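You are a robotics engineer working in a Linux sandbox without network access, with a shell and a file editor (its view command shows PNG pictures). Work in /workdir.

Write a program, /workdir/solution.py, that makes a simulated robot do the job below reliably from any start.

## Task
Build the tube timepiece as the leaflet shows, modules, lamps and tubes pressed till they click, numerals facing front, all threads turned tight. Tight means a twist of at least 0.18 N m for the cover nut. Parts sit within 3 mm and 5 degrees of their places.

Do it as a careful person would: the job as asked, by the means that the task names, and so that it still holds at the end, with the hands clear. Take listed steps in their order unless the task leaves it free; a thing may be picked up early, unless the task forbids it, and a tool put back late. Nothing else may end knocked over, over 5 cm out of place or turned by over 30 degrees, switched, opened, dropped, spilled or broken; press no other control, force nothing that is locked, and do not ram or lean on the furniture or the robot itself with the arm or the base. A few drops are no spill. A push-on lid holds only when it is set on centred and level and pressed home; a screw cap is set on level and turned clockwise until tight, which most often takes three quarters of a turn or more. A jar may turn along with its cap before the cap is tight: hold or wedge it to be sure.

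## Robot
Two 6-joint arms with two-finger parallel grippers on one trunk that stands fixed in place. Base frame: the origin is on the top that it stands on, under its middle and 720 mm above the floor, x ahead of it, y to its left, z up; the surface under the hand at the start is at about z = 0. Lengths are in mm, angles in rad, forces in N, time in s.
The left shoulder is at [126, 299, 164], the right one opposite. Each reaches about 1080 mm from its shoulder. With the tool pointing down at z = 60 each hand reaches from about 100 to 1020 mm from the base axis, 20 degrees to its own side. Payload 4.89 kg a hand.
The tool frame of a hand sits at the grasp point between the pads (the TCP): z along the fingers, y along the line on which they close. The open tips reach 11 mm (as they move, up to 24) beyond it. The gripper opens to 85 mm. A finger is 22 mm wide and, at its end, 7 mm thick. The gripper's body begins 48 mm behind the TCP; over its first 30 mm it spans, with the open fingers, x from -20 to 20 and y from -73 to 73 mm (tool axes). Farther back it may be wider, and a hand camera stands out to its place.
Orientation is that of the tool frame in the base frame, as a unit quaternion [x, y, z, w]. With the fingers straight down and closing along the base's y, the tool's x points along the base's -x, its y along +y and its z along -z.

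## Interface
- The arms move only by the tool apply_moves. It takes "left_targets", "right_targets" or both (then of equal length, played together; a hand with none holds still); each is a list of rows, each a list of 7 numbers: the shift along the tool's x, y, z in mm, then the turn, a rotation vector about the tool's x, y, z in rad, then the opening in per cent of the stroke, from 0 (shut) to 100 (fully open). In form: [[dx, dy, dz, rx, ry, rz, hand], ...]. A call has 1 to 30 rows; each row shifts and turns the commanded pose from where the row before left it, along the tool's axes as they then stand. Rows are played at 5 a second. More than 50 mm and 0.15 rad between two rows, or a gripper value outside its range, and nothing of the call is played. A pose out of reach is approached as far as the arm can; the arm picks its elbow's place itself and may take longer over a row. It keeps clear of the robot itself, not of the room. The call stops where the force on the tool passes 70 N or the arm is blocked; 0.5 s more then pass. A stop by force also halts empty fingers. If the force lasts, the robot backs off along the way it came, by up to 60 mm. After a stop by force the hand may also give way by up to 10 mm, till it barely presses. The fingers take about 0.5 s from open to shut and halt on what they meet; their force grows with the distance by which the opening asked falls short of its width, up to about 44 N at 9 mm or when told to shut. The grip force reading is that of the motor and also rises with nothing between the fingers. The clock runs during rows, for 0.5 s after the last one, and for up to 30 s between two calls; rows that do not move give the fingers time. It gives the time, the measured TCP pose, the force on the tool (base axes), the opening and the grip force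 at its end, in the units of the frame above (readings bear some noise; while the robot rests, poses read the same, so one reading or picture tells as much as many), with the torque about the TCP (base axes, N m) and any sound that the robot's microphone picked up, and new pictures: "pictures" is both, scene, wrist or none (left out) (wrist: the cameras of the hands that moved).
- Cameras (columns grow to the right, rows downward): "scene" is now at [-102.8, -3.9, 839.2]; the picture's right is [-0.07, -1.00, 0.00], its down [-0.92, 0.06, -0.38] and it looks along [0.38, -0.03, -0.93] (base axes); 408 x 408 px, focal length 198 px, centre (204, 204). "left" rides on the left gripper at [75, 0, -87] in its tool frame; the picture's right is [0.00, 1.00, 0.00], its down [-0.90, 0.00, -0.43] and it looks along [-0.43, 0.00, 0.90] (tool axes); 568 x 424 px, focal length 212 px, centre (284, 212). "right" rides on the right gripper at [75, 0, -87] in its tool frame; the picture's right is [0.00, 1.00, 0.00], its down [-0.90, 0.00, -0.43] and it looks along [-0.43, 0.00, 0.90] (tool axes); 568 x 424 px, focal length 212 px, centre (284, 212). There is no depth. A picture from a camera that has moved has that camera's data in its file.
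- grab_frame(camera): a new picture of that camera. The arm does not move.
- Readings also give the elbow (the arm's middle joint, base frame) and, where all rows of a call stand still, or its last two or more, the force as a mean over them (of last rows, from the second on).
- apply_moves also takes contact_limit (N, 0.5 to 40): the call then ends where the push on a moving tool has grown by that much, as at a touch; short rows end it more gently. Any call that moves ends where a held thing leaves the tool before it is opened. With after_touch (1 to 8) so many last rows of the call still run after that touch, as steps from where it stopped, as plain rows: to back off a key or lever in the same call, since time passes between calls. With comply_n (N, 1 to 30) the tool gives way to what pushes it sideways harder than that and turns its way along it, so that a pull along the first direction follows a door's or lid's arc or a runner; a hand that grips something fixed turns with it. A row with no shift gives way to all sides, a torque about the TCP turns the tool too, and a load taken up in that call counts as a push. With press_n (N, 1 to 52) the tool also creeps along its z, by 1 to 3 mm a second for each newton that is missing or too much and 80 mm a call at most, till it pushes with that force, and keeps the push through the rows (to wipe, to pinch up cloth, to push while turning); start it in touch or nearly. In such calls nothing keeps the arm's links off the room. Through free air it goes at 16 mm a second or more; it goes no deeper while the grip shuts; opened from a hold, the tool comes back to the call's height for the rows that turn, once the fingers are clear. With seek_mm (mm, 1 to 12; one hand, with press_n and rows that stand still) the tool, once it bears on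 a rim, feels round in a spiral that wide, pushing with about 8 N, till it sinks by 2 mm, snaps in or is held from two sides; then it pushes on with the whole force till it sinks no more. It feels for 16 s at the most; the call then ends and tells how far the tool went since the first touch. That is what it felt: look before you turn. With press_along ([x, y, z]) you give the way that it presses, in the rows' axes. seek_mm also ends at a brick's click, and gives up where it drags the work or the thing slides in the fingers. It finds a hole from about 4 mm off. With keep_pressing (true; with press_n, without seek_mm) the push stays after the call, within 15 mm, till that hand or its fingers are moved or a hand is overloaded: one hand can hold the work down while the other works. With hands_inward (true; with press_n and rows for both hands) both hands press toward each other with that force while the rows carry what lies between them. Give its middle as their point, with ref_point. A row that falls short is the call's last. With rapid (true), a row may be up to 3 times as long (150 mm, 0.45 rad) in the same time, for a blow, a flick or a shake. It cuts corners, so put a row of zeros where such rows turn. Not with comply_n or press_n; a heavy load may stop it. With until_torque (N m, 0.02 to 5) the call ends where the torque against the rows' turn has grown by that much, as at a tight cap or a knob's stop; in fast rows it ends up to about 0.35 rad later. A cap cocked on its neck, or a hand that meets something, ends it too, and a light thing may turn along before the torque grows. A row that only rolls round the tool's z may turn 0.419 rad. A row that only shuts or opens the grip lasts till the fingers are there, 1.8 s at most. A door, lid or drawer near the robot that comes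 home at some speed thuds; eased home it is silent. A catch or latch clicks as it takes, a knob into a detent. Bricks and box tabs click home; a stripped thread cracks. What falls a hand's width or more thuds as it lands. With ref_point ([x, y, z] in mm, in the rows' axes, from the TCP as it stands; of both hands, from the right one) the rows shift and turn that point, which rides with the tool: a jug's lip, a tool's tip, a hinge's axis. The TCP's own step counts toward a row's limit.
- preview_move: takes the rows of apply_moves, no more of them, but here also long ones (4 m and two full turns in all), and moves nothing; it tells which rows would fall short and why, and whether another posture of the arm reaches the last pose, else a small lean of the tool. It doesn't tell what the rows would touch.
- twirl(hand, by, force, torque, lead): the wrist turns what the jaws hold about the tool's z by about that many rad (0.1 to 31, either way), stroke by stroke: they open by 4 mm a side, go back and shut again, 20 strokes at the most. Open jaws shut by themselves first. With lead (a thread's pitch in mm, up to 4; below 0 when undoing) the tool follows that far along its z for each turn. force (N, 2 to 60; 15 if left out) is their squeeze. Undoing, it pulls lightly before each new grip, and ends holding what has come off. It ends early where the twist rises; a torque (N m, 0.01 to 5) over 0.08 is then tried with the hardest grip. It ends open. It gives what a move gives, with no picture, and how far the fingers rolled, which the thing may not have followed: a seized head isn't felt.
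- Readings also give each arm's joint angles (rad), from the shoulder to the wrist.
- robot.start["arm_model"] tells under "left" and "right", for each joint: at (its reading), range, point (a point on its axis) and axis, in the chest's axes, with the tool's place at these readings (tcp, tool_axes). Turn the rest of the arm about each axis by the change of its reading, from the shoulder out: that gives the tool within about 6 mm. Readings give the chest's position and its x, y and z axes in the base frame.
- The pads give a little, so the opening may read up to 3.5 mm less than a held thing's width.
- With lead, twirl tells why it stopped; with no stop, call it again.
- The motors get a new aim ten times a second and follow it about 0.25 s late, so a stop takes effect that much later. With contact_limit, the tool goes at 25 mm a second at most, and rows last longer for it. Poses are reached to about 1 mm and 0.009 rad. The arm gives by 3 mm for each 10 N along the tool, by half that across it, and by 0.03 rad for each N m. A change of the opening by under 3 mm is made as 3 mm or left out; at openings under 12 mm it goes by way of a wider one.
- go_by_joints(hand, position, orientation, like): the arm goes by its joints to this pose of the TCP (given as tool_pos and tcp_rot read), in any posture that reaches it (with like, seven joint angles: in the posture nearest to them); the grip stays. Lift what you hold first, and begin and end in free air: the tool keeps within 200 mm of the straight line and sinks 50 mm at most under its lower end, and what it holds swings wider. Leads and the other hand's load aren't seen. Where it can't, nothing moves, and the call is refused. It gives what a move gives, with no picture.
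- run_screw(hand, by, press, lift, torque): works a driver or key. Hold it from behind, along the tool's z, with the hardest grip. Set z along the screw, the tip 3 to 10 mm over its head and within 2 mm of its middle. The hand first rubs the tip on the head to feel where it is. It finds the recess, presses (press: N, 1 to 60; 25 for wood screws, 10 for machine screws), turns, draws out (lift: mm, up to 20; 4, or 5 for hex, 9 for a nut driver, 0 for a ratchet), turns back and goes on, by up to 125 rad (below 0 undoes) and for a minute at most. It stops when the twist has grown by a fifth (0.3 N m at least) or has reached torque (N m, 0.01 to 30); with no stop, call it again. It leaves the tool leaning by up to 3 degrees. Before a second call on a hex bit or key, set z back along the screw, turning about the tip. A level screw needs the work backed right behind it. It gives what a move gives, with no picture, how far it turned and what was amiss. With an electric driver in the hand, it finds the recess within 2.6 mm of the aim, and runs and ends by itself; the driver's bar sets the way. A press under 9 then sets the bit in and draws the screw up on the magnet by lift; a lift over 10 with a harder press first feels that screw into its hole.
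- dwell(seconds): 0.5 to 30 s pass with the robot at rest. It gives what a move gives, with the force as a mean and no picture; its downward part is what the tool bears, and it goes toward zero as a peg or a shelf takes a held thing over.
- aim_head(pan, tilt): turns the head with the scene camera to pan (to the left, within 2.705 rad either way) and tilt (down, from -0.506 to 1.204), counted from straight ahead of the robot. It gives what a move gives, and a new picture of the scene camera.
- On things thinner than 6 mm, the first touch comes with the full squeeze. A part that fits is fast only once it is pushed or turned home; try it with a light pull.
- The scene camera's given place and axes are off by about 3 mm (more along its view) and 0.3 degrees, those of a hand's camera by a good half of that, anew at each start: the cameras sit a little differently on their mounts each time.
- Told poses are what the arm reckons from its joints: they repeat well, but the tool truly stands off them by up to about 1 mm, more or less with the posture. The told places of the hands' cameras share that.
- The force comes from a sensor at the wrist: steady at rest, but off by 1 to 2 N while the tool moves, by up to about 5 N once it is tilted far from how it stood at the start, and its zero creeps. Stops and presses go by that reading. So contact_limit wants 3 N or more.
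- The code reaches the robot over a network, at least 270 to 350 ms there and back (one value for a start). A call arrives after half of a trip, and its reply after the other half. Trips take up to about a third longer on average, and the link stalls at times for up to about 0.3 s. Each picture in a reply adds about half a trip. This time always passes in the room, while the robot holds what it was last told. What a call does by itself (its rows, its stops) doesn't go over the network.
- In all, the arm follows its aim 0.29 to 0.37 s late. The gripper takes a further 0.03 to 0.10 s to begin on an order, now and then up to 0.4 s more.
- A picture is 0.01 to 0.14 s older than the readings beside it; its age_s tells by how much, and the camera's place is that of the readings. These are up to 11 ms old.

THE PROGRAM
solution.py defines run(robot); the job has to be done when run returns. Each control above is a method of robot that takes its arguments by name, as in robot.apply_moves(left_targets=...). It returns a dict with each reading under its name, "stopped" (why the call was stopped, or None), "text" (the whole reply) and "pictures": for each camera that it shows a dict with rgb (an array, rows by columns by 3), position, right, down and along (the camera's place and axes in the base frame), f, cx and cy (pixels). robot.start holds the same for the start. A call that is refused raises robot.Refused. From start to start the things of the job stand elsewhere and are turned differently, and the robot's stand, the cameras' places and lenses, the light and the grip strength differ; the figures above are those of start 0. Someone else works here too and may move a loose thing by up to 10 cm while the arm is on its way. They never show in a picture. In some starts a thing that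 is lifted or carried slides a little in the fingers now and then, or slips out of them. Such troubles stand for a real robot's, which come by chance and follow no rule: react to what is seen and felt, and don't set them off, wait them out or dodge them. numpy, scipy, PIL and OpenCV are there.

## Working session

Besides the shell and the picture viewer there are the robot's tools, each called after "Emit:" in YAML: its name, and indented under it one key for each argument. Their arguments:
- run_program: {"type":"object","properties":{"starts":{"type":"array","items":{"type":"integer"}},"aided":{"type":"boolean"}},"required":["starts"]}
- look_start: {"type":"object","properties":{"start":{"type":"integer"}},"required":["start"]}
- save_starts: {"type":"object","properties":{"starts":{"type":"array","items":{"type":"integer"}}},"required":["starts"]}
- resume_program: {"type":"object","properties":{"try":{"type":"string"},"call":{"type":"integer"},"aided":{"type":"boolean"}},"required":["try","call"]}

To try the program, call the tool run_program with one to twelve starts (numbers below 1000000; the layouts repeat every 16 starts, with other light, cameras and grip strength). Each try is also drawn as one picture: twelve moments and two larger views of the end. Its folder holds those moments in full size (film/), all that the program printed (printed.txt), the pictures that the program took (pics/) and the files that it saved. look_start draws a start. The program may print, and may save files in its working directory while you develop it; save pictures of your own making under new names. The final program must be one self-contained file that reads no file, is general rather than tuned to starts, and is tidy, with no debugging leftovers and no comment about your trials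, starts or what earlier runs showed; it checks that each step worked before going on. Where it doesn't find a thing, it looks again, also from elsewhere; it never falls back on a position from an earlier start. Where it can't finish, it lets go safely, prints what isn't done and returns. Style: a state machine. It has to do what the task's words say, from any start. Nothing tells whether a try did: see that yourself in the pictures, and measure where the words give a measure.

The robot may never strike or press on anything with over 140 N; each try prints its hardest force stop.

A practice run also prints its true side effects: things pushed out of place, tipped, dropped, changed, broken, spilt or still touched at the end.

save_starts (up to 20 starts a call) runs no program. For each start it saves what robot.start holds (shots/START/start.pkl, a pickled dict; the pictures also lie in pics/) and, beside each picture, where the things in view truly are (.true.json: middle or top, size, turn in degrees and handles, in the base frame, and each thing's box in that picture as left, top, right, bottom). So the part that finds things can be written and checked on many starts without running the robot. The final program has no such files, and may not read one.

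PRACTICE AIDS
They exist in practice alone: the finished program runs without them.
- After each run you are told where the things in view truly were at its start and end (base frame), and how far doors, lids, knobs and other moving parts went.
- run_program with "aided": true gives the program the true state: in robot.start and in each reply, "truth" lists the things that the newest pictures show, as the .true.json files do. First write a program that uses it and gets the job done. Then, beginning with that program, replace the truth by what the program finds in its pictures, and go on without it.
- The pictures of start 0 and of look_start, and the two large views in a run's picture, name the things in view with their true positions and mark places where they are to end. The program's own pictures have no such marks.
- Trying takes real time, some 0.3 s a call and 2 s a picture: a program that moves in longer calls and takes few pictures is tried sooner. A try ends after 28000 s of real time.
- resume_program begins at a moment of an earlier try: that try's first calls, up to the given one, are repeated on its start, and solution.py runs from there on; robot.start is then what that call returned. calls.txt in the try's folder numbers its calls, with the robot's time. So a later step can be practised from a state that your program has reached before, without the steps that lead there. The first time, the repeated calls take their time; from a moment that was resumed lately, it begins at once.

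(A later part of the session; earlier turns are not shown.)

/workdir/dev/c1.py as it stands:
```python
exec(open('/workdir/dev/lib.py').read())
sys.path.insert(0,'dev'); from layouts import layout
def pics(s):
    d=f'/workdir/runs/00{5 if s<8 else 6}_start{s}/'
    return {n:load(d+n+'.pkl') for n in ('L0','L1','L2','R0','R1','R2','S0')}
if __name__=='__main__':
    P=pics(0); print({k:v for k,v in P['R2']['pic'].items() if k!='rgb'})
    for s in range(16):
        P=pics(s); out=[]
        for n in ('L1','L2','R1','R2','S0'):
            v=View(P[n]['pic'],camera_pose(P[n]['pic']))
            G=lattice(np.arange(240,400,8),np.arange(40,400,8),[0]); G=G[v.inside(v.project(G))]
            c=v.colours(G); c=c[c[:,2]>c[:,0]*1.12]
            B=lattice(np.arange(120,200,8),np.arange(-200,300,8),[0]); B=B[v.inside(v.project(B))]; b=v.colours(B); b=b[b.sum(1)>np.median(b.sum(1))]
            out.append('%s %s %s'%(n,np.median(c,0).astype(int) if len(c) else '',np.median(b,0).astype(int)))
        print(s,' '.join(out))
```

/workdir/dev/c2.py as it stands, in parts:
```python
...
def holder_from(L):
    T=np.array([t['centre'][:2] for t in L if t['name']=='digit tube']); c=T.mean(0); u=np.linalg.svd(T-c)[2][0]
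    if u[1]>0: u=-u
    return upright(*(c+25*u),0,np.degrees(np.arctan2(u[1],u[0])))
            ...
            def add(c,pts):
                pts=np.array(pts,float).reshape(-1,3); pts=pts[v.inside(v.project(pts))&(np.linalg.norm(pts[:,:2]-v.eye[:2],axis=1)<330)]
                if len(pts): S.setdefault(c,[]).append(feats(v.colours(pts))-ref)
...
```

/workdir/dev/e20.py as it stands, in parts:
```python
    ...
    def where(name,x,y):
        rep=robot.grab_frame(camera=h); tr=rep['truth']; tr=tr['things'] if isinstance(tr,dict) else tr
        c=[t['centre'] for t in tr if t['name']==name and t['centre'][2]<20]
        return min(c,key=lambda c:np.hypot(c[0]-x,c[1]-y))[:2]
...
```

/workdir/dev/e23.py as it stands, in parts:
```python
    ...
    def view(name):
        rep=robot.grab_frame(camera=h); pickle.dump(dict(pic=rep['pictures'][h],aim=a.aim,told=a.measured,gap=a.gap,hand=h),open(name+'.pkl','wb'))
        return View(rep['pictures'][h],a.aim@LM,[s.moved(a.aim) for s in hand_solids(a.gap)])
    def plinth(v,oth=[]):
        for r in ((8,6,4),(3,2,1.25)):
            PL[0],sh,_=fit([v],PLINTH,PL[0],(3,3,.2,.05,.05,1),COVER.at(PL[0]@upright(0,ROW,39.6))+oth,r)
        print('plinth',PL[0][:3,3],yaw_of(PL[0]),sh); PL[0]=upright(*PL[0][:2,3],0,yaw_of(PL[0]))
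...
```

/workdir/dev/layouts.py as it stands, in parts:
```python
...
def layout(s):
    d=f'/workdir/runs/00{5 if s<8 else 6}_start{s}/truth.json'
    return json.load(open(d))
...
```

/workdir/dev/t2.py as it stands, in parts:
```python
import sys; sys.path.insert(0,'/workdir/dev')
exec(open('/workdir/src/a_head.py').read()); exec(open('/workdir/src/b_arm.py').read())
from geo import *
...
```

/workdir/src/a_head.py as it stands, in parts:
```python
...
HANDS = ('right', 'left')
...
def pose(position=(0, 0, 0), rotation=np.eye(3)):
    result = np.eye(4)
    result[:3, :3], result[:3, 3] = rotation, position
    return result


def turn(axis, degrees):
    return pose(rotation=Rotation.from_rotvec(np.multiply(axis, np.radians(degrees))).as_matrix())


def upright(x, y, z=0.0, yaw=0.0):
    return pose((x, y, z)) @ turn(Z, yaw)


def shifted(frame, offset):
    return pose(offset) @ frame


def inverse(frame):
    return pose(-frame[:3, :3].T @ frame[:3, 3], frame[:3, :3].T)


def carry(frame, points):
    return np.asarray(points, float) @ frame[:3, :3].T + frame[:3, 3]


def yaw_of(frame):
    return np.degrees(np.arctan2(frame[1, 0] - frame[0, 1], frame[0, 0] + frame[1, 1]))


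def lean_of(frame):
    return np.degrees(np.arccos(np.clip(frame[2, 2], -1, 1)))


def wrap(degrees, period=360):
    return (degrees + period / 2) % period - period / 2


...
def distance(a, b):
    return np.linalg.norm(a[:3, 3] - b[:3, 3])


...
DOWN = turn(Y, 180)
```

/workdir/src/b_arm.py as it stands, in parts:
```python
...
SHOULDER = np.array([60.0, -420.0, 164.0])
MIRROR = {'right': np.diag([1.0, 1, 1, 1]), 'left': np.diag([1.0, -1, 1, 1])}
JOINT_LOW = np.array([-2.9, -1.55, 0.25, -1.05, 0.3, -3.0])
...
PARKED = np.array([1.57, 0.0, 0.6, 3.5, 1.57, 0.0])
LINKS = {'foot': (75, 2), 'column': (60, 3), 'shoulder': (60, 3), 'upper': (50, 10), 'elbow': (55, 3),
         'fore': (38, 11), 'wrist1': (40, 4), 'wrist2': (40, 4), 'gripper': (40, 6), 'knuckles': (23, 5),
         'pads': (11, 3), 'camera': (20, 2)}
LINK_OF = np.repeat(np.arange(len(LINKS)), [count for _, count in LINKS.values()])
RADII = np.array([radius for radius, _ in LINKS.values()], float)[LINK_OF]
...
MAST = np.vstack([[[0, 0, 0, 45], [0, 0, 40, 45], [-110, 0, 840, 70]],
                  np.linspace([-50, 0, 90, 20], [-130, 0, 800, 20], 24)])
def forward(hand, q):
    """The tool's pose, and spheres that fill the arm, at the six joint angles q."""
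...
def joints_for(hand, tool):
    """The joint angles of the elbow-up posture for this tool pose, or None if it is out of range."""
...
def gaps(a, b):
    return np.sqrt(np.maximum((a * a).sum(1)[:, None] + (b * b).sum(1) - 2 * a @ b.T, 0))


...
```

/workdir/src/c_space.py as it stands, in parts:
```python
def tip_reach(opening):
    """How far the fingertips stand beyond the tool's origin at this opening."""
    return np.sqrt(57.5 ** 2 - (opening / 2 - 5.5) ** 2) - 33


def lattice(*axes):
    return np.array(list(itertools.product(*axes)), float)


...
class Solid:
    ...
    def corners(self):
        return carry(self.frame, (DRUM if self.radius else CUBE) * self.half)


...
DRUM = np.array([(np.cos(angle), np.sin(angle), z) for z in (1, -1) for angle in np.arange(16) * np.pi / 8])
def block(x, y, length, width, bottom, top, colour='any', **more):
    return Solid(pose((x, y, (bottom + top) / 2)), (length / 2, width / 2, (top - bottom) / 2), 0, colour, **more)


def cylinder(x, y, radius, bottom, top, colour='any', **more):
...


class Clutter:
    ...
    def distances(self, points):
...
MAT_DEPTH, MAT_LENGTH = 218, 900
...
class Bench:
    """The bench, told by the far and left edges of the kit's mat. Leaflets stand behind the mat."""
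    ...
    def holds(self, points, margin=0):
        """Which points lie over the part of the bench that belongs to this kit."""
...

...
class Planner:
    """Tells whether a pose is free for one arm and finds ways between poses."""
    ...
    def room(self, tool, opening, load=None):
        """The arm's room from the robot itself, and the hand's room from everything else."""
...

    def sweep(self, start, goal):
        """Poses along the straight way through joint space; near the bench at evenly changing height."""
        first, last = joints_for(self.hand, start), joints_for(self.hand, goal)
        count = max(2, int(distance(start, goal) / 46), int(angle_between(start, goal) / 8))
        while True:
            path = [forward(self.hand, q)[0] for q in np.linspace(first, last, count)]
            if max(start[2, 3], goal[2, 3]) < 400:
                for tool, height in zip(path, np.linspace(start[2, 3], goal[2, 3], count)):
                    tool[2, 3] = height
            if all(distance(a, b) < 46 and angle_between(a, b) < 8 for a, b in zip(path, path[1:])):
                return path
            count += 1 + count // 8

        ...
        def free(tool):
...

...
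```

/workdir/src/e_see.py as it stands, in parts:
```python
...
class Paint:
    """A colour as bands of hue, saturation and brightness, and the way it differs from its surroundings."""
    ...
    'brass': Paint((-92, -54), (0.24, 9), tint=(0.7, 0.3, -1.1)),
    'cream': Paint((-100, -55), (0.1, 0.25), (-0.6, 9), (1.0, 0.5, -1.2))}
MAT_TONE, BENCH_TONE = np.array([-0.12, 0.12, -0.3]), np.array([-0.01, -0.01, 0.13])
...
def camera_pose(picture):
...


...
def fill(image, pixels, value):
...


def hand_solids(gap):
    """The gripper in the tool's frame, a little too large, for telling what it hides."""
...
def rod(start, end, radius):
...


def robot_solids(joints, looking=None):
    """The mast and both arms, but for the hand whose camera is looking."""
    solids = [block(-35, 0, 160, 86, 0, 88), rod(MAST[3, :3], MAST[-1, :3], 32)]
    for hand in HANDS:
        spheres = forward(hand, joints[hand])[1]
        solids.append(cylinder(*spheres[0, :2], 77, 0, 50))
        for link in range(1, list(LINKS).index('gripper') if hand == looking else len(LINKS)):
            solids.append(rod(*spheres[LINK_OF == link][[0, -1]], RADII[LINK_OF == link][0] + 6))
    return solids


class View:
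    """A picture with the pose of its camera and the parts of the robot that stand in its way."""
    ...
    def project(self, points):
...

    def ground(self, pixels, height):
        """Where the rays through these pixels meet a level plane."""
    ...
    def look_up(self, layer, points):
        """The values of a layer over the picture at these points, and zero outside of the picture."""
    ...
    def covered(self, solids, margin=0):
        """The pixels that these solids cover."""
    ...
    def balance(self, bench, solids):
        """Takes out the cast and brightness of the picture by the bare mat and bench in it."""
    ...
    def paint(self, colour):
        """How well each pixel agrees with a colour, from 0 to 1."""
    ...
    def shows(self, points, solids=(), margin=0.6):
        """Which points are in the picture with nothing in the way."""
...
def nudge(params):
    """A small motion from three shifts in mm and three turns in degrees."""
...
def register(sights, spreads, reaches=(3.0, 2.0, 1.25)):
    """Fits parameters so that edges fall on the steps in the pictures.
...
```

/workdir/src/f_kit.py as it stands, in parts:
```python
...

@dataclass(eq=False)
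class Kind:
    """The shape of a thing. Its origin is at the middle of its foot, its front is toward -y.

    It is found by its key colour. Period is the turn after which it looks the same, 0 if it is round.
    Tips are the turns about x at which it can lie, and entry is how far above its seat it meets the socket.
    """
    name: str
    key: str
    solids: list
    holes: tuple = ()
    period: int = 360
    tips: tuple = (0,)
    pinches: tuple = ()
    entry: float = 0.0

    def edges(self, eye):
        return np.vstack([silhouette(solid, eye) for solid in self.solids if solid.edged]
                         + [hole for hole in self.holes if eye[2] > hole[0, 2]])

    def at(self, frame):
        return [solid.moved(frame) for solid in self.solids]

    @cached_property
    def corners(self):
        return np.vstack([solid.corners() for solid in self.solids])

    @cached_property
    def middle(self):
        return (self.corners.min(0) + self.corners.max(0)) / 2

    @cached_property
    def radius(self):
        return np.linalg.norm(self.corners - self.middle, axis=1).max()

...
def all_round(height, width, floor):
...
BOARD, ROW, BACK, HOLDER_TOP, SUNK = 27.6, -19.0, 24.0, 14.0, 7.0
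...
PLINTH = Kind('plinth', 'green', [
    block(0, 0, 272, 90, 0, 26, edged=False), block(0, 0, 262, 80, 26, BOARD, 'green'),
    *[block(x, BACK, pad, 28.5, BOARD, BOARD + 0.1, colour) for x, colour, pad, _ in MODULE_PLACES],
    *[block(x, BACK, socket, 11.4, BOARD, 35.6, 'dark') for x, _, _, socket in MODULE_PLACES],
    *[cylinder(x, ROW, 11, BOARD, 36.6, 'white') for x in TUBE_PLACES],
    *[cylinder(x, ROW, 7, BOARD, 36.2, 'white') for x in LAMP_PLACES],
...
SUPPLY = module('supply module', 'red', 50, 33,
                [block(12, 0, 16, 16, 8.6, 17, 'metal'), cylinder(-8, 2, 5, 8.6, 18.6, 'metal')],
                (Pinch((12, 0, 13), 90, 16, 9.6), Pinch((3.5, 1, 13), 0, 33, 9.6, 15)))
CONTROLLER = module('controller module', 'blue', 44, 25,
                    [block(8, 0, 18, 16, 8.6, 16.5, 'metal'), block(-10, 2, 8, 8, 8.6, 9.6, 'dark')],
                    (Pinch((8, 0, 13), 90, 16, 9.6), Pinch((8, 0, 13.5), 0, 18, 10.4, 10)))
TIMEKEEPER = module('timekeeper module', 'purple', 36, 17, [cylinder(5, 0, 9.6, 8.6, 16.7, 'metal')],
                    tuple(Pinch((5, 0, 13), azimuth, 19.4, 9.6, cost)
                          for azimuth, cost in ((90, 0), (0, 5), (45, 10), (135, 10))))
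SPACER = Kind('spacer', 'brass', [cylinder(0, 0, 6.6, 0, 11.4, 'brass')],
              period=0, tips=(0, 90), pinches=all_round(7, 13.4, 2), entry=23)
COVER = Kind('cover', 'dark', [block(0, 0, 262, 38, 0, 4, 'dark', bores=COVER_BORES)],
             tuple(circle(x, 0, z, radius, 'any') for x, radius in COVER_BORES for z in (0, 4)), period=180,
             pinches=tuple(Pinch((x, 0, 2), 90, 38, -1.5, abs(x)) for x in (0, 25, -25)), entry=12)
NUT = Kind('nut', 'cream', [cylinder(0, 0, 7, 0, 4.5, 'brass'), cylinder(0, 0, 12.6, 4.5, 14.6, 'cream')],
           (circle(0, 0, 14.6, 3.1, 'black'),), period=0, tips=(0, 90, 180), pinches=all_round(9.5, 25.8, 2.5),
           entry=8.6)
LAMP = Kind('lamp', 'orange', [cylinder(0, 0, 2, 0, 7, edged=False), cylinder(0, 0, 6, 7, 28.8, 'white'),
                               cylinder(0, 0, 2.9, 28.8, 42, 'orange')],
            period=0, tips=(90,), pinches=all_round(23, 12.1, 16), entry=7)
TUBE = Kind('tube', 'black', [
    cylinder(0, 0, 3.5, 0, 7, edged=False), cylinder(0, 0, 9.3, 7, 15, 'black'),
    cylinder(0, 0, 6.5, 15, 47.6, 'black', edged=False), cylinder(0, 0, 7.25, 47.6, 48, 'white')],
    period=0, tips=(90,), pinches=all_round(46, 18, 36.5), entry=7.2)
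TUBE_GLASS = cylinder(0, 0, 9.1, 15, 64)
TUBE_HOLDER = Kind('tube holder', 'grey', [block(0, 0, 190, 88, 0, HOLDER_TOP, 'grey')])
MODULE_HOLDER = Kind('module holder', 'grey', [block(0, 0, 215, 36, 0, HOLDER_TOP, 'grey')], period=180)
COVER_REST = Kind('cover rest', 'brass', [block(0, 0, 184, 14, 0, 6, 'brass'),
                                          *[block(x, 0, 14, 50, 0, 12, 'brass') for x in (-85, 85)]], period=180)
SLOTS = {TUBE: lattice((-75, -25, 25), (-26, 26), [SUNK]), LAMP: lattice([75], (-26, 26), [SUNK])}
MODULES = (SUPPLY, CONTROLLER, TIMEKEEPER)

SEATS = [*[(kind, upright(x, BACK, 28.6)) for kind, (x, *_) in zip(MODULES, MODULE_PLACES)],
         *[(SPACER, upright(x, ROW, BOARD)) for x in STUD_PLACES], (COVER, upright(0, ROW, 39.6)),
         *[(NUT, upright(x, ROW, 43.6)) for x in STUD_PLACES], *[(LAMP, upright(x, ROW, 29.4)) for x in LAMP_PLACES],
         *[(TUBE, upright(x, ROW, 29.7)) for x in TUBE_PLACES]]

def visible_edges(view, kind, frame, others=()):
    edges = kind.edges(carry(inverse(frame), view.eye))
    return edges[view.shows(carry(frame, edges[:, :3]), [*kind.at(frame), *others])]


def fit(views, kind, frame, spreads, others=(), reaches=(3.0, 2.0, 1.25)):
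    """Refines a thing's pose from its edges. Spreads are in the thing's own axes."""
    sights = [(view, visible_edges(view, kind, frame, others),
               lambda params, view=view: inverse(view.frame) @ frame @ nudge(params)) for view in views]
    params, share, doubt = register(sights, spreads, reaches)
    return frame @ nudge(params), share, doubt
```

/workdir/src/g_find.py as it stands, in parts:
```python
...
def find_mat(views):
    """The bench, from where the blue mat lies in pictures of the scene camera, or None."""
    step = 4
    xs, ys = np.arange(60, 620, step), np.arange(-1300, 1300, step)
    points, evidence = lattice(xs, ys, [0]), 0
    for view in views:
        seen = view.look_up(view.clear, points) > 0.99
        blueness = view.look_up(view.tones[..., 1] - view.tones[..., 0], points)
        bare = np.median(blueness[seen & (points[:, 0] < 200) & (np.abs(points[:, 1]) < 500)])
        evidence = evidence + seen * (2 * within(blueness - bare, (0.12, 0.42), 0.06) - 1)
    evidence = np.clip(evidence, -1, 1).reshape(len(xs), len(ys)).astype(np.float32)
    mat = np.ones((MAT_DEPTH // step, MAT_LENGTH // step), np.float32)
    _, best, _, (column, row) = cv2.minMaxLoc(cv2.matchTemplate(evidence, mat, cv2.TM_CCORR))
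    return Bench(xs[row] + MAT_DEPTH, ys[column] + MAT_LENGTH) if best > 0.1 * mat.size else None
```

View /workdir/view/a.png

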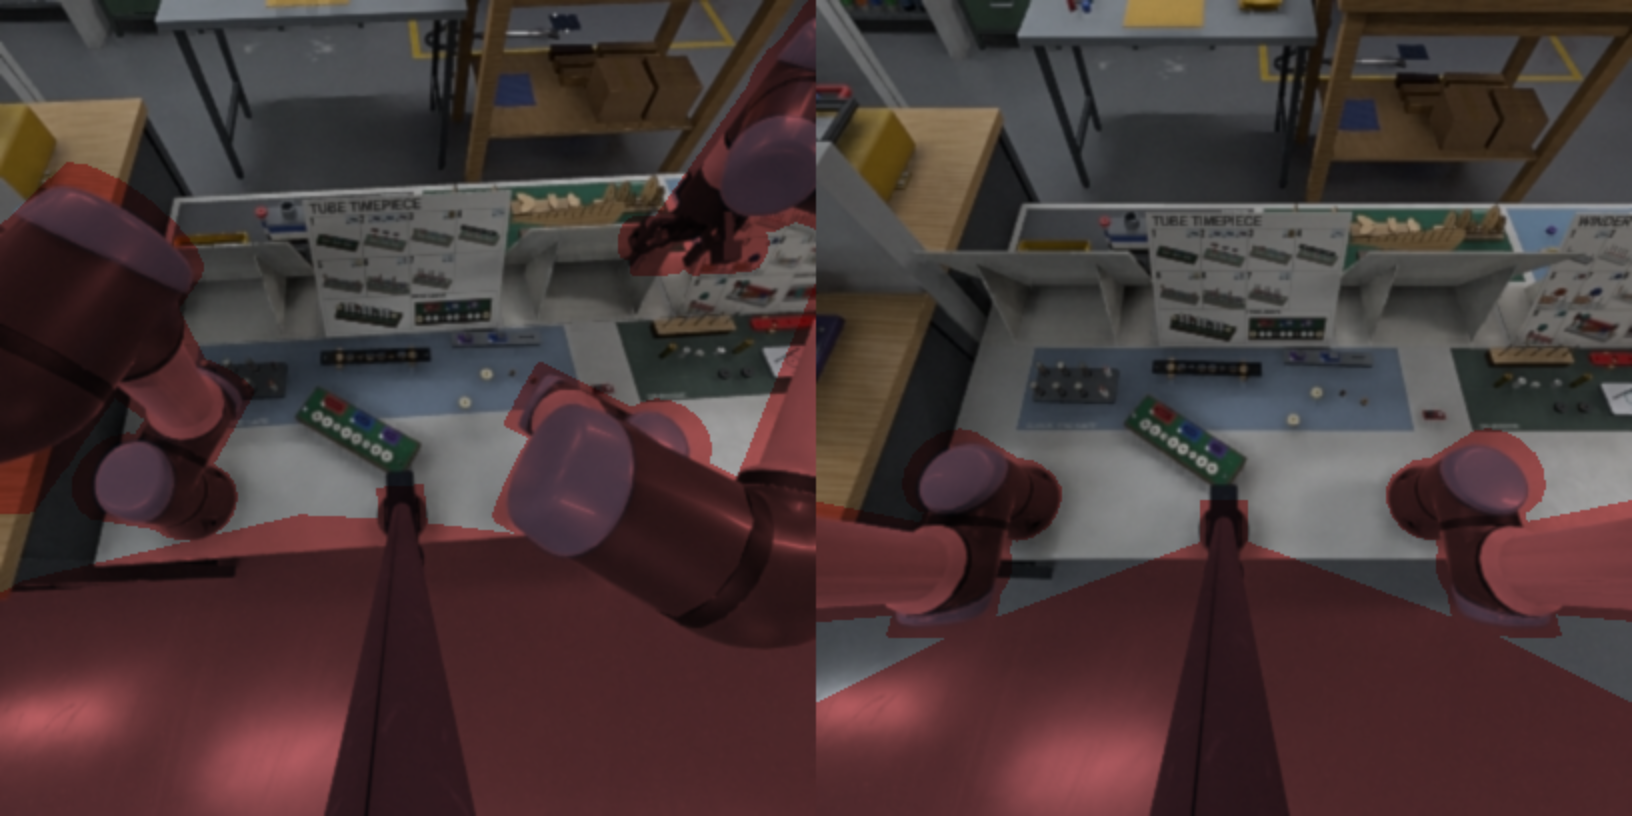

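```bash
cd /workdir && python - <<'E'
p='src/e_see.py'; s=open(p).read()
s=s.replace("solids = [block(-35, 0, 160, 86, 0, 88), rod(MAST[3, :3], MAST[-1, :3], 32)]","solids = [cylinder(0, 0, 48, 0, 60), block(-30, 0, 160, 60, 60, 100), rod(MAST[3, :3], MAST[-6, :3], 32)]")
s=s.replace("""    'cream': Paint(""","""    'wood': Paint((-70, 15), (0.08, 0.6)),
    'cream': Paint(""")
open(p,'w').write(s)
p='src/f_kit.py'; s=open(p).read()
s=s.replace("block(0, 0, 272, 90, 0, 26, edged=False)","block(0, 0, 272, 90, 0, 26, 'wood', edged=False)")
s=s[:s.index("def visible_edges")]+'''@dataclass(eq=False)
class Thing:
    kind: Kind
    frame: np.ndarray
    merit: float = 0.0

    @property
    def middle(self):
        return carry(self.frame, self.kind.middle)

    def solids(self):
        return self.kind.at(self.frame)


def solids_of(things):
    return [solid for thing in things for solid in thing.solids()]
'''
open(p,'w').write(s)
p='src/g_find.py'; s=open(p).read()
s=s.replace("Bench(xs[row] + MAT_DEPTH, ys[column] + MAT_LENGTH)","Bench(float(xs[row] + MAT_DEPTH), float(ys[column] + MAT_LENGTH))")
s+='''

def visible_edges(view, kind, frame, others=()):
    edges = kind.edges(carry(inverse(frame), view.eye))
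    return edges[view.shows(carry(frame, edges[:, :3]), [*kind.at(frame), *others])]


def fit(views, kind, frame, spreads, others=(), reaches=(3.0, 2.0, 1.25), pivot=None):
    """Refines a thing's pose from its edges, and tells what share of them was found in place.

    Spreads are along and about the pivot's axes; the pivot is upright in the thing's middle unless given.
    """
    pivot = pose(carry(frame, kind.middle)) if pivot is None else pivot
    local = inverse(pivot) @ frame
    sights = [(view, visible_edges(view, kind, frame, others),
               lambda params, base=inverse(view.frame) @ pivot: base @ nudge(params) @ local) for view in views]
    if sum(len(edges) for _, edges, _ in sights) < 12:
        return frame, 0.0
    params, share, _ = register([sight for sight in sights if len(sight[1])], spreads, reaches)
    return pivot @ nudge(params) @ local, share


class Search:
    """Looks for things by their colours in one view, leaving aside what the known things explain."""

    def __init__(self, view, bench, known):
        self.view, self.bench, self.known = view, bench, known
        solids, self.explained = solids_of(known), np.zeros(view.clear.shape, np.float32)
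        for colour in {solid.colour for solid in solids} - {'any', 'metal'}:
            near = view.covered([solid for solid in solids if solid.colour == colour], 3)
            self.explained = np.maximum(self.explained, near * (view.paint(colour) > 0.1))
        self.layers = {}

    def layer(self, colour, corner, size):
        """A window of the evidence for a colour: 1 for it, 0 against it, a half where the picture does not tell."""
        if colour not in self.layers:
            layer = np.where(self.view.clear, self.view.paint(colour) * (1 - self.explained / 2), 0.5)
            self.layers[colour] = layer.astype(np.float32)
        move = np.float32([[1, 0, -corner[0]], [0, 1, -corner[1]]])
        return cv2.warpAffine(self.layers[colour], move, tuple(size), flags=cv2.INTER_NEAREST, borderValue=0.5)

    def sketch(self, kind, frame, margin):
        """The thing drawn into a window of the picture: the window's corner and a mask for each colour."""
        relative, side = inverse(self.view.frame) @ frame, np.sign(carry(inverse(frame), self.view.eye)[2])
        pixels = np.clip(self.view.pixels(carry(relative, kind.corners)), -60, np.add(self.view.clear.shape[::-1], 60))
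        corner = pixels.min(0).astype(int) - margin
        labels = np.zeros((pixels.max(0).astype(int) + margin + 1 - corner)[::-1], np.uint8)
        colours = list(dict.fromkeys(solid.colour for solid in kind.solids))
        for solid in sorted(kind.solids, key=lambda solid: side * solid.frame[2, 3]):
            fill(labels, self.view.pixels(carry(relative, solid.corners())) - corner, 1 + colours.index(solid.colour))
            for x, radius in solid.bores:
                fill(labels, self.view.pixels(carry(relative, DRUM[:16] * (radius, radius, 2) + (x, 0, 2))) - corner, 0)
        return corner, {colour: labels == 1 + index for index, colour in enumerate(colours)}

    def compare(self, kind, frame, reach):
        """Shifts a pose by up to reach mm to where its colours agree best. Returns the agreement and the pose."""
        middle = carry(frame, kind.middle)
        scale = self.view.scale(middle)
        reach, total = int(reach * scale) + 1, 0
        corner, masks = self.sketch(kind, frame, 0)
        for colour in masks.keys() - {'any'}:
            layer = self.layer(colour, corner - reach, np.add(masks[colour].shape[::-1], 2 * reach))
            gain = 2 * layer - 1 if colour == kind.key else layer - max(layer.mean(), 0.3)
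            total = total + cv2.matchTemplate(gain, masks[colour].astype(np.float32), cv2.TM_CCORR)
        _, best, _, shift = cv2.minMaxLoc(total)
        moved = self.view.ground(self.view.project(middle) + shift - reach, middle[2])
        return best / scale ** 2, shifted(frame, moved - middle)

    def overlap(self, kind, frame):
        """How fully the key colour fills its place and keeps to it, from 0 to 1."""
        rim = int(5 * self.view.scale(carry(frame, kind.middle))) + 2
        corner, masks = self.sketch(kind, frame, rim)
        key = masks[kind.key]
        layer = self.layer(kind.key, corner, key.shape[::-1])
        outside = ndimage.distance_transform_edt(~np.any(list(masks.values()), axis=0))
        told = layer != 0.5
        spill = layer[told & (outside > 1.5) & (outside <= rim)].sum()
        return layer[told & key].sum() / (max((told & key).sum(), 0.6 * key.sum()) + spill + 1e-6)

    def spots(self, kind):
        """Pixels in the middle of patches of the key colour that are about as large as they should be."""
        evidence = self.view.paint(kind.key) * (1 - self.explained)
        labels, count = ndimage.label(cv2.dilate(evidence, np.ones((5, 5), np.uint8)) > 0.5)
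        indices = np.arange(1, count + 1)
        for area, (row, column) in zip(ndimage.sum(evidence, labels, indices),
                                       ndimage.center_of_mass(evidence, labels, indices)):
            point = self.view.ground((column, row), 12)
            if self.bench.holds(point) and 10 < area / self.view.scale(point) ** 2 < 6 * kind.radius ** 2:
                yield np.array([column, row])

    def poses(self, kind, pixel):
        """The poses in which a thing could stand or lie with its key colour at this pixel."""
        key = next(solid for solid in kind.solids if solid.colour == kind.key).frame[:3, 3]
        grounds = [(None, 0.0, kind.tips)]
        for thing in self.known:
            if thing.kind in TOPS:
                grounds.append((thing, thing.frame[2, 3] + TOPS[thing.kind], kind.tips))
            if thing.kind is HOLDERS.get(kind):
                grounds.append((thing, SUNK, (0,)))
        for thing, height, tips in grounds:
            for tip in tips:
                lying = shifted(kind.lying(tip), height * Z)
                place = self.view.ground(pixel, carry(lying, key)[2])
                if thing and np.any(np.abs(carry(inverse(thing.frame), place)[:2]) > thing.kind.corners.max(0)[:2]):
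                    continue
                for yaw in range(0, 1 if kind.period == 0 and tip % 180 == 0 else 360, 15):
                    frame = turn(Z, yaw) @ lying
                    yield shifted(frame, place - carry(frame, key))

    def parts(self, kind, near=None, within_mm=np.inf):
        """The parts of a kind that the view shows, each with its overlap for a merit."""
        found = []
        for pixel in self.spots(kind):
            if near is None or np.linalg.norm(self.view.ground(pixel, near[2]) - near) < within_mm:
                _, frame = max((self.compare(kind, frame, kind.radius / 3) for frame in self.poses(kind, pixel)),
                               key=lambda result: result[0])
                found.append(Thing(kind, frame, self.overlap(kind, frame)))
        return found


def find_slab(searches, kind, bench):
    """The likeliest place of a large, flat thing in several views, with its overlap for a merit."""
    step, top = 3, next(solid for solid in kind.solids if solid.colour == kind.key)
    height = top.frame[2, 3] + top.half[2] + LEVELS.get(kind, 0)
    xs, ys = np.arange(-60, bench.far + 30, step), np.arange(bench.left - MAT_LENGTH - 150, bench.left + 140, step)
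    points, sums, counts = lattice(xs, ys, [height]), 0, 0.1
    for search in searches:
        weight = search.view.look_up(search.view.clear, points) * bench.holds(points, 10)
        sums = sums + weight * (search.view.look_up(search.view.paint(kind.key) * (1 - search.explained), points) - 0.3)
        counts = counts + weight
    evidence, best = (sums / counts).reshape(len(xs), len(ys)).astype(np.float32), []
    span = np.arange(-50, 51) * step
    for yaw in range(0, 180, 3):
        beyond = (np.abs(carry(turn(Z, -yaw), lattice(span, span, [0]))) - top.half)[:, :2].max(1)
        kernel = np.select([beyond < 0, beyond < 12], [1, -1]).reshape(len(span), -1).astype(np.float32)
        _, value, _, (column, row) = cv2.minMaxLoc(cv2.filter2D(evidence, -1, kernel, borderType=cv2.BORDER_CONSTANT))
        best.append((value, xs[row], ys[column], yaw))
    _, x, y, yaw = max(best)
    frames = [upright(x, y, LEVELS.get(kind, 0), yaw + flip) for flip in range(0, kind.period, 180)]
    frame = max(frames, key=lambda frame: sum(search.compare(kind, frame, 4)[0] for search in searches))
    return Thing(kind, frame, max(search.overlap(kind, frame) for search in searches))
'''
open(p,'w').write(s)
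p='src/f_kit.py'; s=open(p).read()
s=s.replace("MODULES = (SUPPLY, CONTROLLER, TIMEKEEPER)\n","""MODULES = (SUPPLY, CONTROLLER, TIMEKEEPER)
HOLDERS = {TUBE: TUBE_HOLDER, LAMP: TUBE_HOLDER, **dict.fromkeys(MODULES, MODULE_HOLDER)}
TOPS = {PLINTH: BOARD, COVER: 4, TUBE_HOLDER: HOLDER_TOP, MODULE_HOLDER: HOLDER_TOP}
LEVELS = {COVER: 12}
""")
open(p,'w').write(s)
p='src/c_space.py'; s=open(p).read()
s=s.replace('''def lattice(*axes):
    return np.array(list(itertools.product(*axes)), float)''','''def lattice(*axes):
    return np.stack(np.meshgrid(*axes, indexing='ij'), axis=-1).reshape(-1, len(axes)).astype(float)''')
open(p,'w').write(s)
E
cat > dev/d1.py <<'E'
exec(open('/workdir/dev/c2.py').read().split("if __name__=='__main__':\n    S=")[0])
import time
NAMES={PLINTH:'clock plinth',COVER:'clock cover',SUPPLY:'supply module',CONTROLLER:'controller module',TIMEKEEPER:'timekeeper module',NUT:'cover nut',SPACER:'cover spacer',LAMP:'dot lamp',TUBE:'digit tube'}
def err(th,L):
    c=[t for t in L if t['name']==NAMES[th.kind]]; t=min(c,key=lambda t:np.linalg.norm(np.array(t['centre'][:2])-th.middle[:2]))
    return np.linalg.norm(np.array(t['centre'][:2])-th.middle[:2]),th.middle[2]-t['centre'][2],wrap(yaw_of(th.frame)-t['yaw'],th.kind.period) if th.kind.period else 0,lean_of(th.frame)-t['tilt']
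def oldviews(s):
    P=pics(s); d=P['S0']; J=lambda d:{h:np.delete(d['rep'][h+'_joint angles'],2) for h in HANDS}
    b=find_mat([View(d['pic'],camera_pose(d['pic']),robot_solids(J(d)))]); V=[]
    for n in ('L0','L1','L2','R0','R1','R2'):
        d=P[n]; C=camera_pose(d['pic']); h={'L':'left','R':'right'}[n[0]]
        v=View(d['pic'],C,robot_solids(J(d),h)+[x.moved(C@inverse(MOUNT0)) for x in hand_solids(85)]); v.balance(b,[]); V.append(v)
    return b,V
if __name__=='__main__':
  for s in map(int,sys.argv[1:]):
    t0=time.time(); b,V=oldviews(s); L=layout(s); known=[]; out=[]
    for kind in (PLINTH,COVER,TUBE_HOLDER,MODULE_HOLDER):
        S=[Search(v,b,known) for v in V]; th=find_slab(S,kind,b); known.append(th)
        if kind is COVER: known.append(Thing(COVER_REST,shifted(th.frame,-12*Z)))
        if kind in NAMES: out.append('%s %.2f e%.0f y%.0f'%(kind.name,th.merit,err(th,L)[0],err(th,L)[2]))
        elif kind is TUBE_HOLDER: H=holder_from(L); out.append('th %.2f e%.0f y%.0f'%(th.merit,distance(H,th.frame),wrap(yaw_of(H)-yaw_of(th.frame))))
        else: out.append('mh %.2f %s %.0f'%(th.merit,th.frame[:2,3],yaw_of(th.frame)))
    print(s,' | '.join(out),'%.1fs'%(time.time()-t0))
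    for kind in (*MODULES,NUT,LAMP,SPACER):
        F=[th for v in V for th in Search(v,b,known).parts(kind)]; F.sort(key=lambda t:-t.merit)
        print('    ',kind.name[:6],' '.join('%.2f%s'%(th.merit,'(F%d,%d)'%tuple(th.middle[:2]) if err(th,L)[0]>10 else '(e%.0f z%.0f y%.0f t%.0f)'%err(th,L) if np.abs(err(th,L)/np.array([4,2,15,10])).max()>1 else '') for th in F)[:230],'%.1fs'%(time.time()-t0))
        K=[]
        for th in F:
            if th.merit>.4 and all(np.linalg.norm(th.middle-k.middle)>20 for k in K): K.append(th)
        known+=K[:2]
E
python dev/d1.py 0 2 8 10
```

```text
0 plinth 0.89 e2 y1 | cover 0.77 e3 y2 | th 0.85 e2 y-178 | mh 0.57 [ 405. -251.] 90 1.8s
     supply 0.79 0.32(F267,-468) 0.24(F251,-447) 2.5s
     contro 0.79(e5 z-8 y-13 t38) 0.67(e8 z-1 y2 t0) 0.65(F409,-265) 0.65(e9 z-8 y2 t0) 4.1s
     timeke 0.87(e7 z-8 y2 t0) 0.76(e10 z-8 y17 t0) 0.75(F415,-186) 0.73(e8 z-8 y17 t0) 5.3s
     nut 0.84(e3 z5 y0 t90) 0.83(e4 z5 y0 t90) 0.82(e3 z5 y0 t90) 0.80(e3 z5 y0 t90) 0.76(e3 z5 y0 t90) 0.75 0.72(e6 z5 y0 t90) 0.71 0.19(F371,-39) 0.15(F320,572) 0.10(F349,124) 0.09(F391,107) 0.08(F200,44) 0.08(F293,-321) 0.08(F364,-16) 0 5.9s
     lamp 0.91(F311,339) 0.78 0.78 0.73(e7 z-1 y0 t0) 0.72(F294,245) 0.72 0.61(F353,252) 0.61 0.50 0.49 6.2s
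     spacer 0.92(e4 z1 y0 t90) 0.88(e5 z1 y0 t90) 0.86(e2 z1 y0 t90) 0.72(e3 z1 y0 t90) 0.71(e1 z1 y0 t90) 0.60(e2 z1 y0 t90) 0.46(e2 z1 y0 t90) 0.11(F223,202) 0.08(F162,-29) 0.08(F214,206) 0.08(F199,30) 0.08(F162,-25) 0.07(F93,20) 0.07(F254, 6.5s
2 plinth 0.79 e5 y1 | cover 0.71 e1 y-1 | th 0.85 e3 y-177 | mh 0.59 [384. -57.] 84 1.6s
     supply 0.78(e4 z-1 y2 t0) 0.73(e2 z-1 y2 t38) 0.67(e6 z-1 y2 t0) 0.64(e4 z-1 y2 t0) 2.3s
     contro 0.69(e4 z-8 y-9 t38) 0.64(e7 z-8 y6 t38) 0.61(e6 z-8 y6 t0) 0.60(e9 z-8 y6 t0) 0.22(F385,-46) 0.14(e0 z-8 y111 t38) 4.8s
     timeke 0.90(e4 z-8 y-9 t38) 0.78(e8 z-8 y-9 t38) 0.74(e2 z6 y21 t0) 0.67(e9 z-8 y21 t0) 0.51(e7 z-8 y156 t0) 6.3s
     nut 0.87(e3 z5 y0 t90) 0.85(e5 z5 y0 t90) 0.85(e2 z5 y0 t90) 0.81(e3 z5 y0 t90) 0.79(e4 z5 y0 t90) 0.79(e2 z5 y0 t90) 0.76(e8 z5 y0 t90) 0.73(e6 z5 y0 t90) 0.73(e2 z5 y0 t90) 0.19(F198,-184) 0.16(F203,-178) 0.15(F347,212) 0.12(F397,37 6.9s
     lamp 0.89(e7 z-23 y0 t90) 0.85(e7 z-23 y0 t90) 0.83(F298,443) 0.71(F295,428) 0.59(F289,426) 0.50(e4 z-1 y0 t0) 0.29(F296,423) 7.2s
     spacer 0.91(e0 z1 y0 t90) 0.84(e5 z-0 y0 t0) 0.82(e4 z1 y0 t90) 0.77(e4 z1 y0 t90) 0.73(e6 z1 y0 t90) 0.54(e3 z1 y0 t90) 0.33 0.10(F242,106) 0.09(F216,109) 0.08(F95,291) 0.07(F214,196) 0.07(F196,139) 0.06(F226,204) 0.05(F277,155) 0.05(F1 7.4s
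8 plinth 0.88 e4 y0 | cover 0.80 e3 y0 | th 0.86 e0 y179 | mh 0.71 [ 348. -353.] 93 1.6s
     supply 0.79(e4 z-4 y-6 t26) 0.70(e8 z-4 y9 t-12) 0.61(F362,-492) 2.4s
     contro 0.78(e4 z-8 y-4 t38) 0.74(e3 z-8 y-4 t38) 0.54(e7 z-8 y11 t38) 0.00(F339,-320) 4.1s
     timeke 0.82 0.75(e4 z0 y-16 t-35) 0.71 0.70 4.8s
     nut 0.91 0.87(e5 z-1 y0 t0) 0.87 0.83(e4 z5 y0 t90) 0.80(e5 z5 y0 t90) 0.74(e5 z5 y0 t90) 0.16(F309,98) 0.12(F346,107) 0.11(F145,-296) 0.11(F311,96) 0.10(F337,-68) 0.10(F328,29) 0.10(F330,-68) 0.09(F75,131) 0.09(F351,93) 0.09(F140,-29 5.6s
     lamp 0.86(e5 z-1 y0 t0) 0.78(e8 z-1 y0 t0) 0.77(e5 z-1 y0 t0) 0.76(e7 z-23 y0 t90) 0.74 0.74(e9 z-23 y0 t90) 0.73(e7 z-1 y0 t0) 0.60(e6 z-23 y0 t90) 0.36 0.24 6.0s
     spacer 0.95 0.91 0.78 0.65(e4 z1 y0 t90) 0.12(F120,-25) 0.11(F177,-85) 0.08(F120,-82) 0.07(F114,-86) 0.06(F172,121) 0.06(F164,129) 0.06(F170,120) 0.06(F196,-39) 0.06(F91,68) 0.06(F207,-70) 0.05(F199,-65) 0.04(F204,-61) 6.3s
10 plinth 0.82 e4 y2 | cover 0.79 e1 y-1 | th 0.82 e5 y178 | mh 0.70 [ 231. 1029.] 3 1.5s
     supply 0.80(e2 z-8 y0 t0) 0.78(e4 z-8 y0 t0) 0.72(F357,101) 0.63(e8 z-8 y165 t38) 0.21(F354,88) 2.5s
     contro 0.74(e4 z-8 y0 t38) 0.71(e2 z-8 y0 t0) 0.70(e8 z-8 y0 t0) 0.17(F360,162) 0.09(F350,211) 3.5s
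     timeke 0.81(e2 z-8 y0 t0) 0.80(e6 z-8 y0 t0) 0.72(e6 z-8 y0 t0) 0.65(F362,247) 0.37(e6 z-8 y-135 t38) 4.3s
     nut 0.84(e4 z5 y0 t90) 0.84(e2 z5 y0 t90) 0.73 0.16(F337,460) 0.13(F357,465) 0.12(F331,626) 0.10(F139,478) 0.09(F322,459) 0.09(F310,457) 0.09(F145,486) 0.09(F348,453) 0.09(F304,635) 0.08(F337,462) 0.08(F142,486) 0.08(F335,640) 0.06(F2 4.8s
     lamp 0.83(e4 z-23 y0 t90) 0.75 0.70 0.40(F166,651) 5.0s
     spacer 0.96(e1 z1 y0 t90) 0.94(e3 z1 y0 t90) 0.86(e1 z1 y0 t90) 0.85(e3 z1 y0 t90) 0.81 0.63(e1 z1 y0 t90) 0.29(F162,203) 0.12(F249,216) 0.12(F194,207) 0.11(F114,273) 0.11(F290,222) 0.08(F253,208) 0.06(F206,280) 0.06(F262,230) 0.05(F267, 5.2s
```

```bash
cd /workdir && python - <<'E'
p='src/f_kit.py'; s=open(p).read()
s=s.replace("""    cylinder(0, 0, 6.5, 15, 47.6, 'black', edged=False), cylinder(0, 0, 7.25, 47.6, 48, 'white')],
    period=0, tips=(90,), pinches=all_round(46, 18, 36.5), entry=7.2)
TUBE_GLASS = cylinder(0, 0, 9.1, 15, 64)
""","""    cylinder(0, 0, 6.5, 15, 47.6, 'black', edged=False), cylinder(0, 0, 7.25, 47.6, 48, 'white')],
    period=0, tips=(90,), pinches=all_round(46, 18, 36.5), entry=7.2, glass=(cylinder(0, 0, 9.1, 15, 64),))
""").replace("""    entry: float = 0.0

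""","""    entry: float = 0.0
    glass: tuple = ()

""").replace("""        return np.vstack([solid.corners() for solid in self.solids])
""","""        return np.vstack([solid.corners() for solid in (*self.solids, *self.glass)])

    @cached_property
    def points(self):
        return np.vstack([solid.points() for solid in (*self.solids, *self.glass)])
""").replace('''    def solids(self):
        return self.kind.at(self.frame)


def solids_of(things):
    return [solid for thing in things for solid in thing.solids()]
''','''
def solids_of(things, glass=False):
    return [solid.moved(thing.frame) for thing in things for solid in (*thing.kind.solids, *thing.kind.glass * glass)]
''').replace("""/ 2

    @cached_property
    def radius""","""/ 2

    @cached_property
    def radius""")
open(p,'w').write(s)
p='src/c_space.py'; s=open(p).read()
s=s.replace('''    def sweep(self, start, goal):''','''    def sees(self, tool, target):
        """Whether the line from the hand's camera to the target is clear of the robot and of tall things."""
        ray = np.linspace(target, carry(tool, CAMERA), 30)[1:]
        spheres = forward(self.hand, joints_for(self.hand, tool))[1]
        behind = LINK_OF < list(LINKS).index('wrist1')
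        robot = np.vstack([np.column_stack([spheres, RADII])[behind], np.column_stack([self.others, RADII]), MAST])
        return (gaps(ray, robot[:, :3]) - robot[:, 3]).min() > 14 and self.clutter.distances(ray[3:]).min() > 4

    def sweep(self, start, goal):''')
open(p,'w').write(s)
p='src/b_arm.py'; s=open(p).read()
s=s.replace("MIRROR = {","CAMERA = np.array([75.0, 0.0, -87.0])\nMIRROR = {")
open(p,'w').write(s)
E
cat > src/h_grasp.py <<'E'


# ---------------------------------------------------------------- choosing how to take a part

TILTS = (0, 6, -6, 12, -12, 20, -20, 28, -28, 36, -36, 45, -45, 55, -55, 65, -65)
BITES = lattice(np.arange(2, 12.1, 0.5), np.arange(-8, 8.1))
HOVER, RELEASE, SWEEP, STROKE = 55.0, 9.0, 24, 15


@dataclass
class Grasp:
    """A way to take a part and to set it down: held is the part's pose in the tool's frame."""
    hand: str
    pinch: Pinch
    opening: float
    held: np.ndarray
    seat: np.ndarray
    cost: float


def spun(frame, degrees):
    """A pose turned about the upright through its origin."""
    return pose(frame[:3, 3], (turn(Z, degrees) @ frame)[:3, :3])


def way_out(tool):
    """The direction nearest to upward in which the open fingers slide off a part."""
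    way = Z - tool[2, 1] * tool[:3, 1]
    return way / np.linalg.norm(way)


def holds(thing):
    """The ways in which the fingers can close on a thing as it lies: cost, pinch and its pose in the tool's frame."""
    ground = carry(thing.frame, thing.kind.corners)[:, 2].min()
    for pinch, flip, tilt in itertools.product(thing.kind.pinches, (90, 270), TILTS):
        local = pose(pinch.point) @ turn(Z, pinch.azimuth + flip) @ DOWN @ turn(Y, tilt)
        tool = thing.frame @ local
        lean = lean_of(tool @ DOWN)
        if abs(tool[2, 1]) > (0.1 if thing.kind.period == 0 else 0.3) or lean > 50:
            continue
        depth, side = BITES.T
        quality = np.minimum(depth, 11 - np.abs(side)) + 0.05 * (depth - np.abs(side))
        for frame, floor in ((local, pinch.floor), (tool, ground + 1.3)):
            dip = 11 * abs(frame[2, 0]) + (pinch.width / 2 + 12) * abs(frame[2, 1])
            quality[frame[2, 3] + depth * frame[2, 2] + side * frame[2, 0] - dip < floor - 0.11] = 0
        best = np.argmax(quality)
        if quality[best] >= 2:
            local = local @ pose((side[best], 0, depth[best] - tip_reach(pinch.width)))
            yield pinch.cost + lean + abs(tilt) + 10 * max(3.5 - quality[best], 0), pinch, inverse(local)


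def shortage(planner, tools, opening, wanted):
    """The cost of lacking room at these poses; infinite where one of them is not free."""
    cost = 0
    for tool, least in zip(tools, wanted):
        own, things = planner.room(tool, opening)
        if own < 0 or things < least:
            return np.inf
        cost = max(cost, 1.5 * max(14 - own, 0) + 5 * max(least + 3 - things, 0) * (least > 1))
    return cost


def picking_cost(planner, tool, pinch):
    """The cost of coming down on a part and the opening to do it with."""
    tools = [shifted(tool, height * way_out(tool)) for height in (0, 5, 14, 30, HOVER)]
    return min((shortage(planner, tools, pinch.width + spare, (0.6, 2, 2.5, 3, 5)) + cost, pinch.width + spare)
               for spare, cost in ((13, 0), (8, 8)))


def stroke(planner, tool, opening, limit=300):
    """How far the tool can turn clockwise from here."""
    return next((angle - STROKE for angle in range(STROKE, limit + 1, STROKE)
                 if min(planner.room(spun(tool, -angle), opening)) < 1.5
                 or joints_for(planner.hand, spun(tool, -angle))[5] * joints_for(planner.hand, tool)[5] < 0
                 and abs(joints_for(planner.hand, spun(tool, -angle))[5]) > 2.7), limit)


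def setting_cost(planner, kind, tool, pinch, plinth):
    """The cost of setting a part down with the tool at this pose: on the plinth if one is given."""
    opening = pinch.width + RELEASE
    tools = [shifted(tool, height * Z) for height in (0, 10, 30, HOVER)]
    if plinth is None:
        return shortage(planner, tools, opening, (0.5, 3, 5, 5))
    if kind is TUBE:
        tools += [spun(tool, SWEEP), spun(tool, -SWEEP)]
    cost = shortage(planner, tools, opening, (0.5, 1.5, 3, 5, 0, 0))
    if kind is NUT and cost < np.inf:
        angle = stroke(planner, tool, opening)
        cost += 6000 / angle if angle >= 90 else np.inf
    return cost + np.linalg.norm((carry(tool, CAMERA) - plinth[:3, 3])[:2]) / 20


def best_grasp(planners, thing, seats, plinth, active, shunned=lambda grasp: False):
    """The cheapest way to bring a thing to one of the seats, or None."""
    best, settings = None, {}
    for cost, pinch, held in sorted(holds(thing), key=lambda hold: hold[0]):
        if best and cost >= best.cost - 12:
            break
        for hand, planner in planners.items():
            pick_cost, opening = picking_cost(planner, thing.frame @ inverse(held), pinch)
            if pick_cost == np.inf:
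                continue
            for seat in seats:
                tool = seat @ inverse(held)
                if thing.kind is NUT and plinth is not None and lean_of(tool @ DOWN) > 1:
                    continue
                key = (hand, *(np.round(tool[:3].ravel(), 2) + 0))
                if key not in settings:
                    settings[key] = setting_cost(planner, thing.kind, tool, pinch, plinth)
                grasp = Grasp(hand, pinch, opening, held, seat, cost + pick_cost + settings[key] + 6 * (hand != active))
                if grasp.cost < (best.cost if best else np.inf) and not shunned(grasp):
                    best = grasp
    return best


def turned_seats(kind, seat, keyed=True):
    """A seat at each of the turns at which a part may sit in it."""
    period = 360 if kind is TUBE and keyed else kind.period or 15
    return [spun(seat, angle) for angle in range(0, 360, period if keyed else 30)]
E
cat > dev/truth.py <<'E'
exec(open('/workdir/dev/d1.py').read().split("if __name__=='__main__':\n  for")[0])
KIND={v:k for k,v in NAMES.items()}
BENCH={0:(440,470),1:(438,424),2:(438,676),3:(440,520),4:(438,470),5:(438,470),6:(390,474),7:(438,472),8:(385,424),9:(440,472),10:(390,922),11:(438,470),12:(440,472),13:(440,472),14:(440,472),15:(390,422)}
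def true_things(s,L=None):
    L=L or layout(s); out=[]; H=holder_from(L); out.append(Thing(TUBE_HOLDER,H))
    for t in L:
        k=KIND.get(t['name'])
        if not k: continue
        x,y,z=t['centre']
        if k is PLINTH: F=upright(x,y,0,t['yaw'])
        elif t['tilt'] and k is LAMP: F=upright(x,y,0,t['yaw'])@k.lying(90)
        elif t['tilt'] and k is TIMEKEEPER: F=upright(x,y,0,t['yaw'])@k.lying(36)
        elif t['tilt']: F=upright(x,y,z,t['yaw'])@turn(Y,12)@pose(-k.middle)
        else: F=upright(x,y,{COVER:12,TUBE:7,LAMP:7}.get(k,7 if k in MODULES and z>14 else 0),t['yaw'])
        out.append(Thing(k,F))
        if k is COVER: out.append(Thing(COVER_REST,upright(x,y,0,t['yaw'])))
    M=[t for t in out if t.kind in MODULES and abs(t.frame[2,3]-7)<.01]
    m=M[0]; out.append(Thing(MODULE_HOLDER,shifted(m.frame@pose(({SUPPLY:-72,CONTROLLER:5,TIMEKEEPER:82}[m.kind],0,0)),-7*Z)))
    if s==2: out.append(Thing(LAMP,H@pose((75,26,7))))
    if s==10: out.append(Thing(NUT,upright(330,520,0)))
    return out
E
cat > dev/p1.py <<'E'
exec(open('/workdir/dev/truth.py').read())
def sim(s):
    T=true_things(s); b=Bench(*BENCH[s]); PL=next(t for t in T if t.kind is PLINTH).frame; free=list(range(len(SEATS))); active='right'; out=[]
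    while free:
        kind=SEATS[free[0]][0]; idx=[i for i in free if SEATS[i][0] is kind]
        cands=[t for t in T if t.kind is kind and t.merit==0]
        th=min(cands,key=lambda t:min(np.linalg.norm(t.middle[:2]-(60,y)) for y in (420,-420)))
        t0=time.time(); P={h:Planner(h,PARKED,b,solids_of([t for t in T if t is not th],True)) for h in HANDS}
        seats=[x for i in idx for x in turned_seats(kind,PL@SEATS[i][1])]; tag=''
        g=best_grasp(P,th,seats,PL,active)
        if g is None:
            spot=upright(300,-120 if s!=10 else 0,0); P2={h:Planner(h,PARKED,b,solids_of([t for t in T if t is not th and t.kind not in (NUT,SPACER)],True)) for h in HANDS}
            hs=[(c+picking_cost(P[h],th.frame@inverse(held),p)[0],h,lean_of(th.frame@inverse(held)@DOWN)) for c,p,held in holds(th) for h in HANDS]
            c,h,l=min(hs); tag='STAGE(%s%.0f c%.0f)'%(h[0],l,c); th.frame=upright(340,-150 if s!=10 else 100,th.frame[2,3] if kind is not NUT else 20)
            g=best_grasp(P2,th,seats,PL,active)
        if g is None: out.append(kind.name[:4]+tag+' NONE'); i=idx[0]; th.frame=PL@SEATS[i][1]
        else:
            i=min(idx,key=lambda i:distance(PL@SEATS[i][1],g.seat)); pick=th.frame@inverse(g.held); place=g.seat@inverse(g.held)
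            r1=P[g.hand].room(pick,g.opening); r2=P[g.hand].room(place,g.pinch.width+9)
            x='%s%s:%s'%(kind.name[:4],tag,g.hand[0].upper())
            if g.cost>22+20*(kind is NUT): x+='(%.0f/%.0f c%.0f own%.0f/%.0f%s)'%(lean_of(pick@DOWN),lean_of(place@DOWN),g.cost,r1[0],r2[0],' st%d'%stroke(P[g.hand],place,35) if kind is NUT else '')
            if time.time()-t0>3: x+='[%.0fs]'%(time.time()-t0)
            out.append(x); th.frame=g.seat; active=g.hand
        th.merit=1; free.remove(i)
    print(s,' '.join(out),flush=True)
for s in map(int,sys.argv[1:]): sim(s)
E
(python dev/p1.py 0 1 2 3 4 5 6 7 > /tmp/p1a & python dev/p1.py 8 9 10 11 12 13 14 15 > /tmp/p1b; wait); cat /tmp/p1a /tmp/p1b
```

```text
Traceback (most recent call last):
  File "/workdir/dev/p1.py", line 26, in <module>
    for s in map(int,sys.argv[1:]): sim(s)
                                    ~~~^^^
  File "/workdir/dev/p1.py", line 14, in sim
    c,h,l=min(hs); tag='STAGE(%s%.0f c%.0f)'%(h[0],l,c); th.frame=upright(340,-150 if s!=10 else 100,th.frame[2,3] if kind is not NUT else 20)
          ~~~^^^^
ValueError: min() iterable argument is empty
Traceback (most recent call last):
  File "/workdir/dev/p1.py", line 26, in <module>
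    for s in map(int,sys.argv[1:]): sim(s)
                                    ~~~^^^
  File "/workdir/dev/p1.py", line 14, in sim
    c,h,l=min(hs); tag='STAGE(%s%.0f c%.0f)'%(h[0],l,c); th.frame=upright(340,-150 if s!=10 else 100,th.frame[2,3] if kind is not NUT else 20)
          ~~~^^^^
ValueError: min() iterable argument is empty
```

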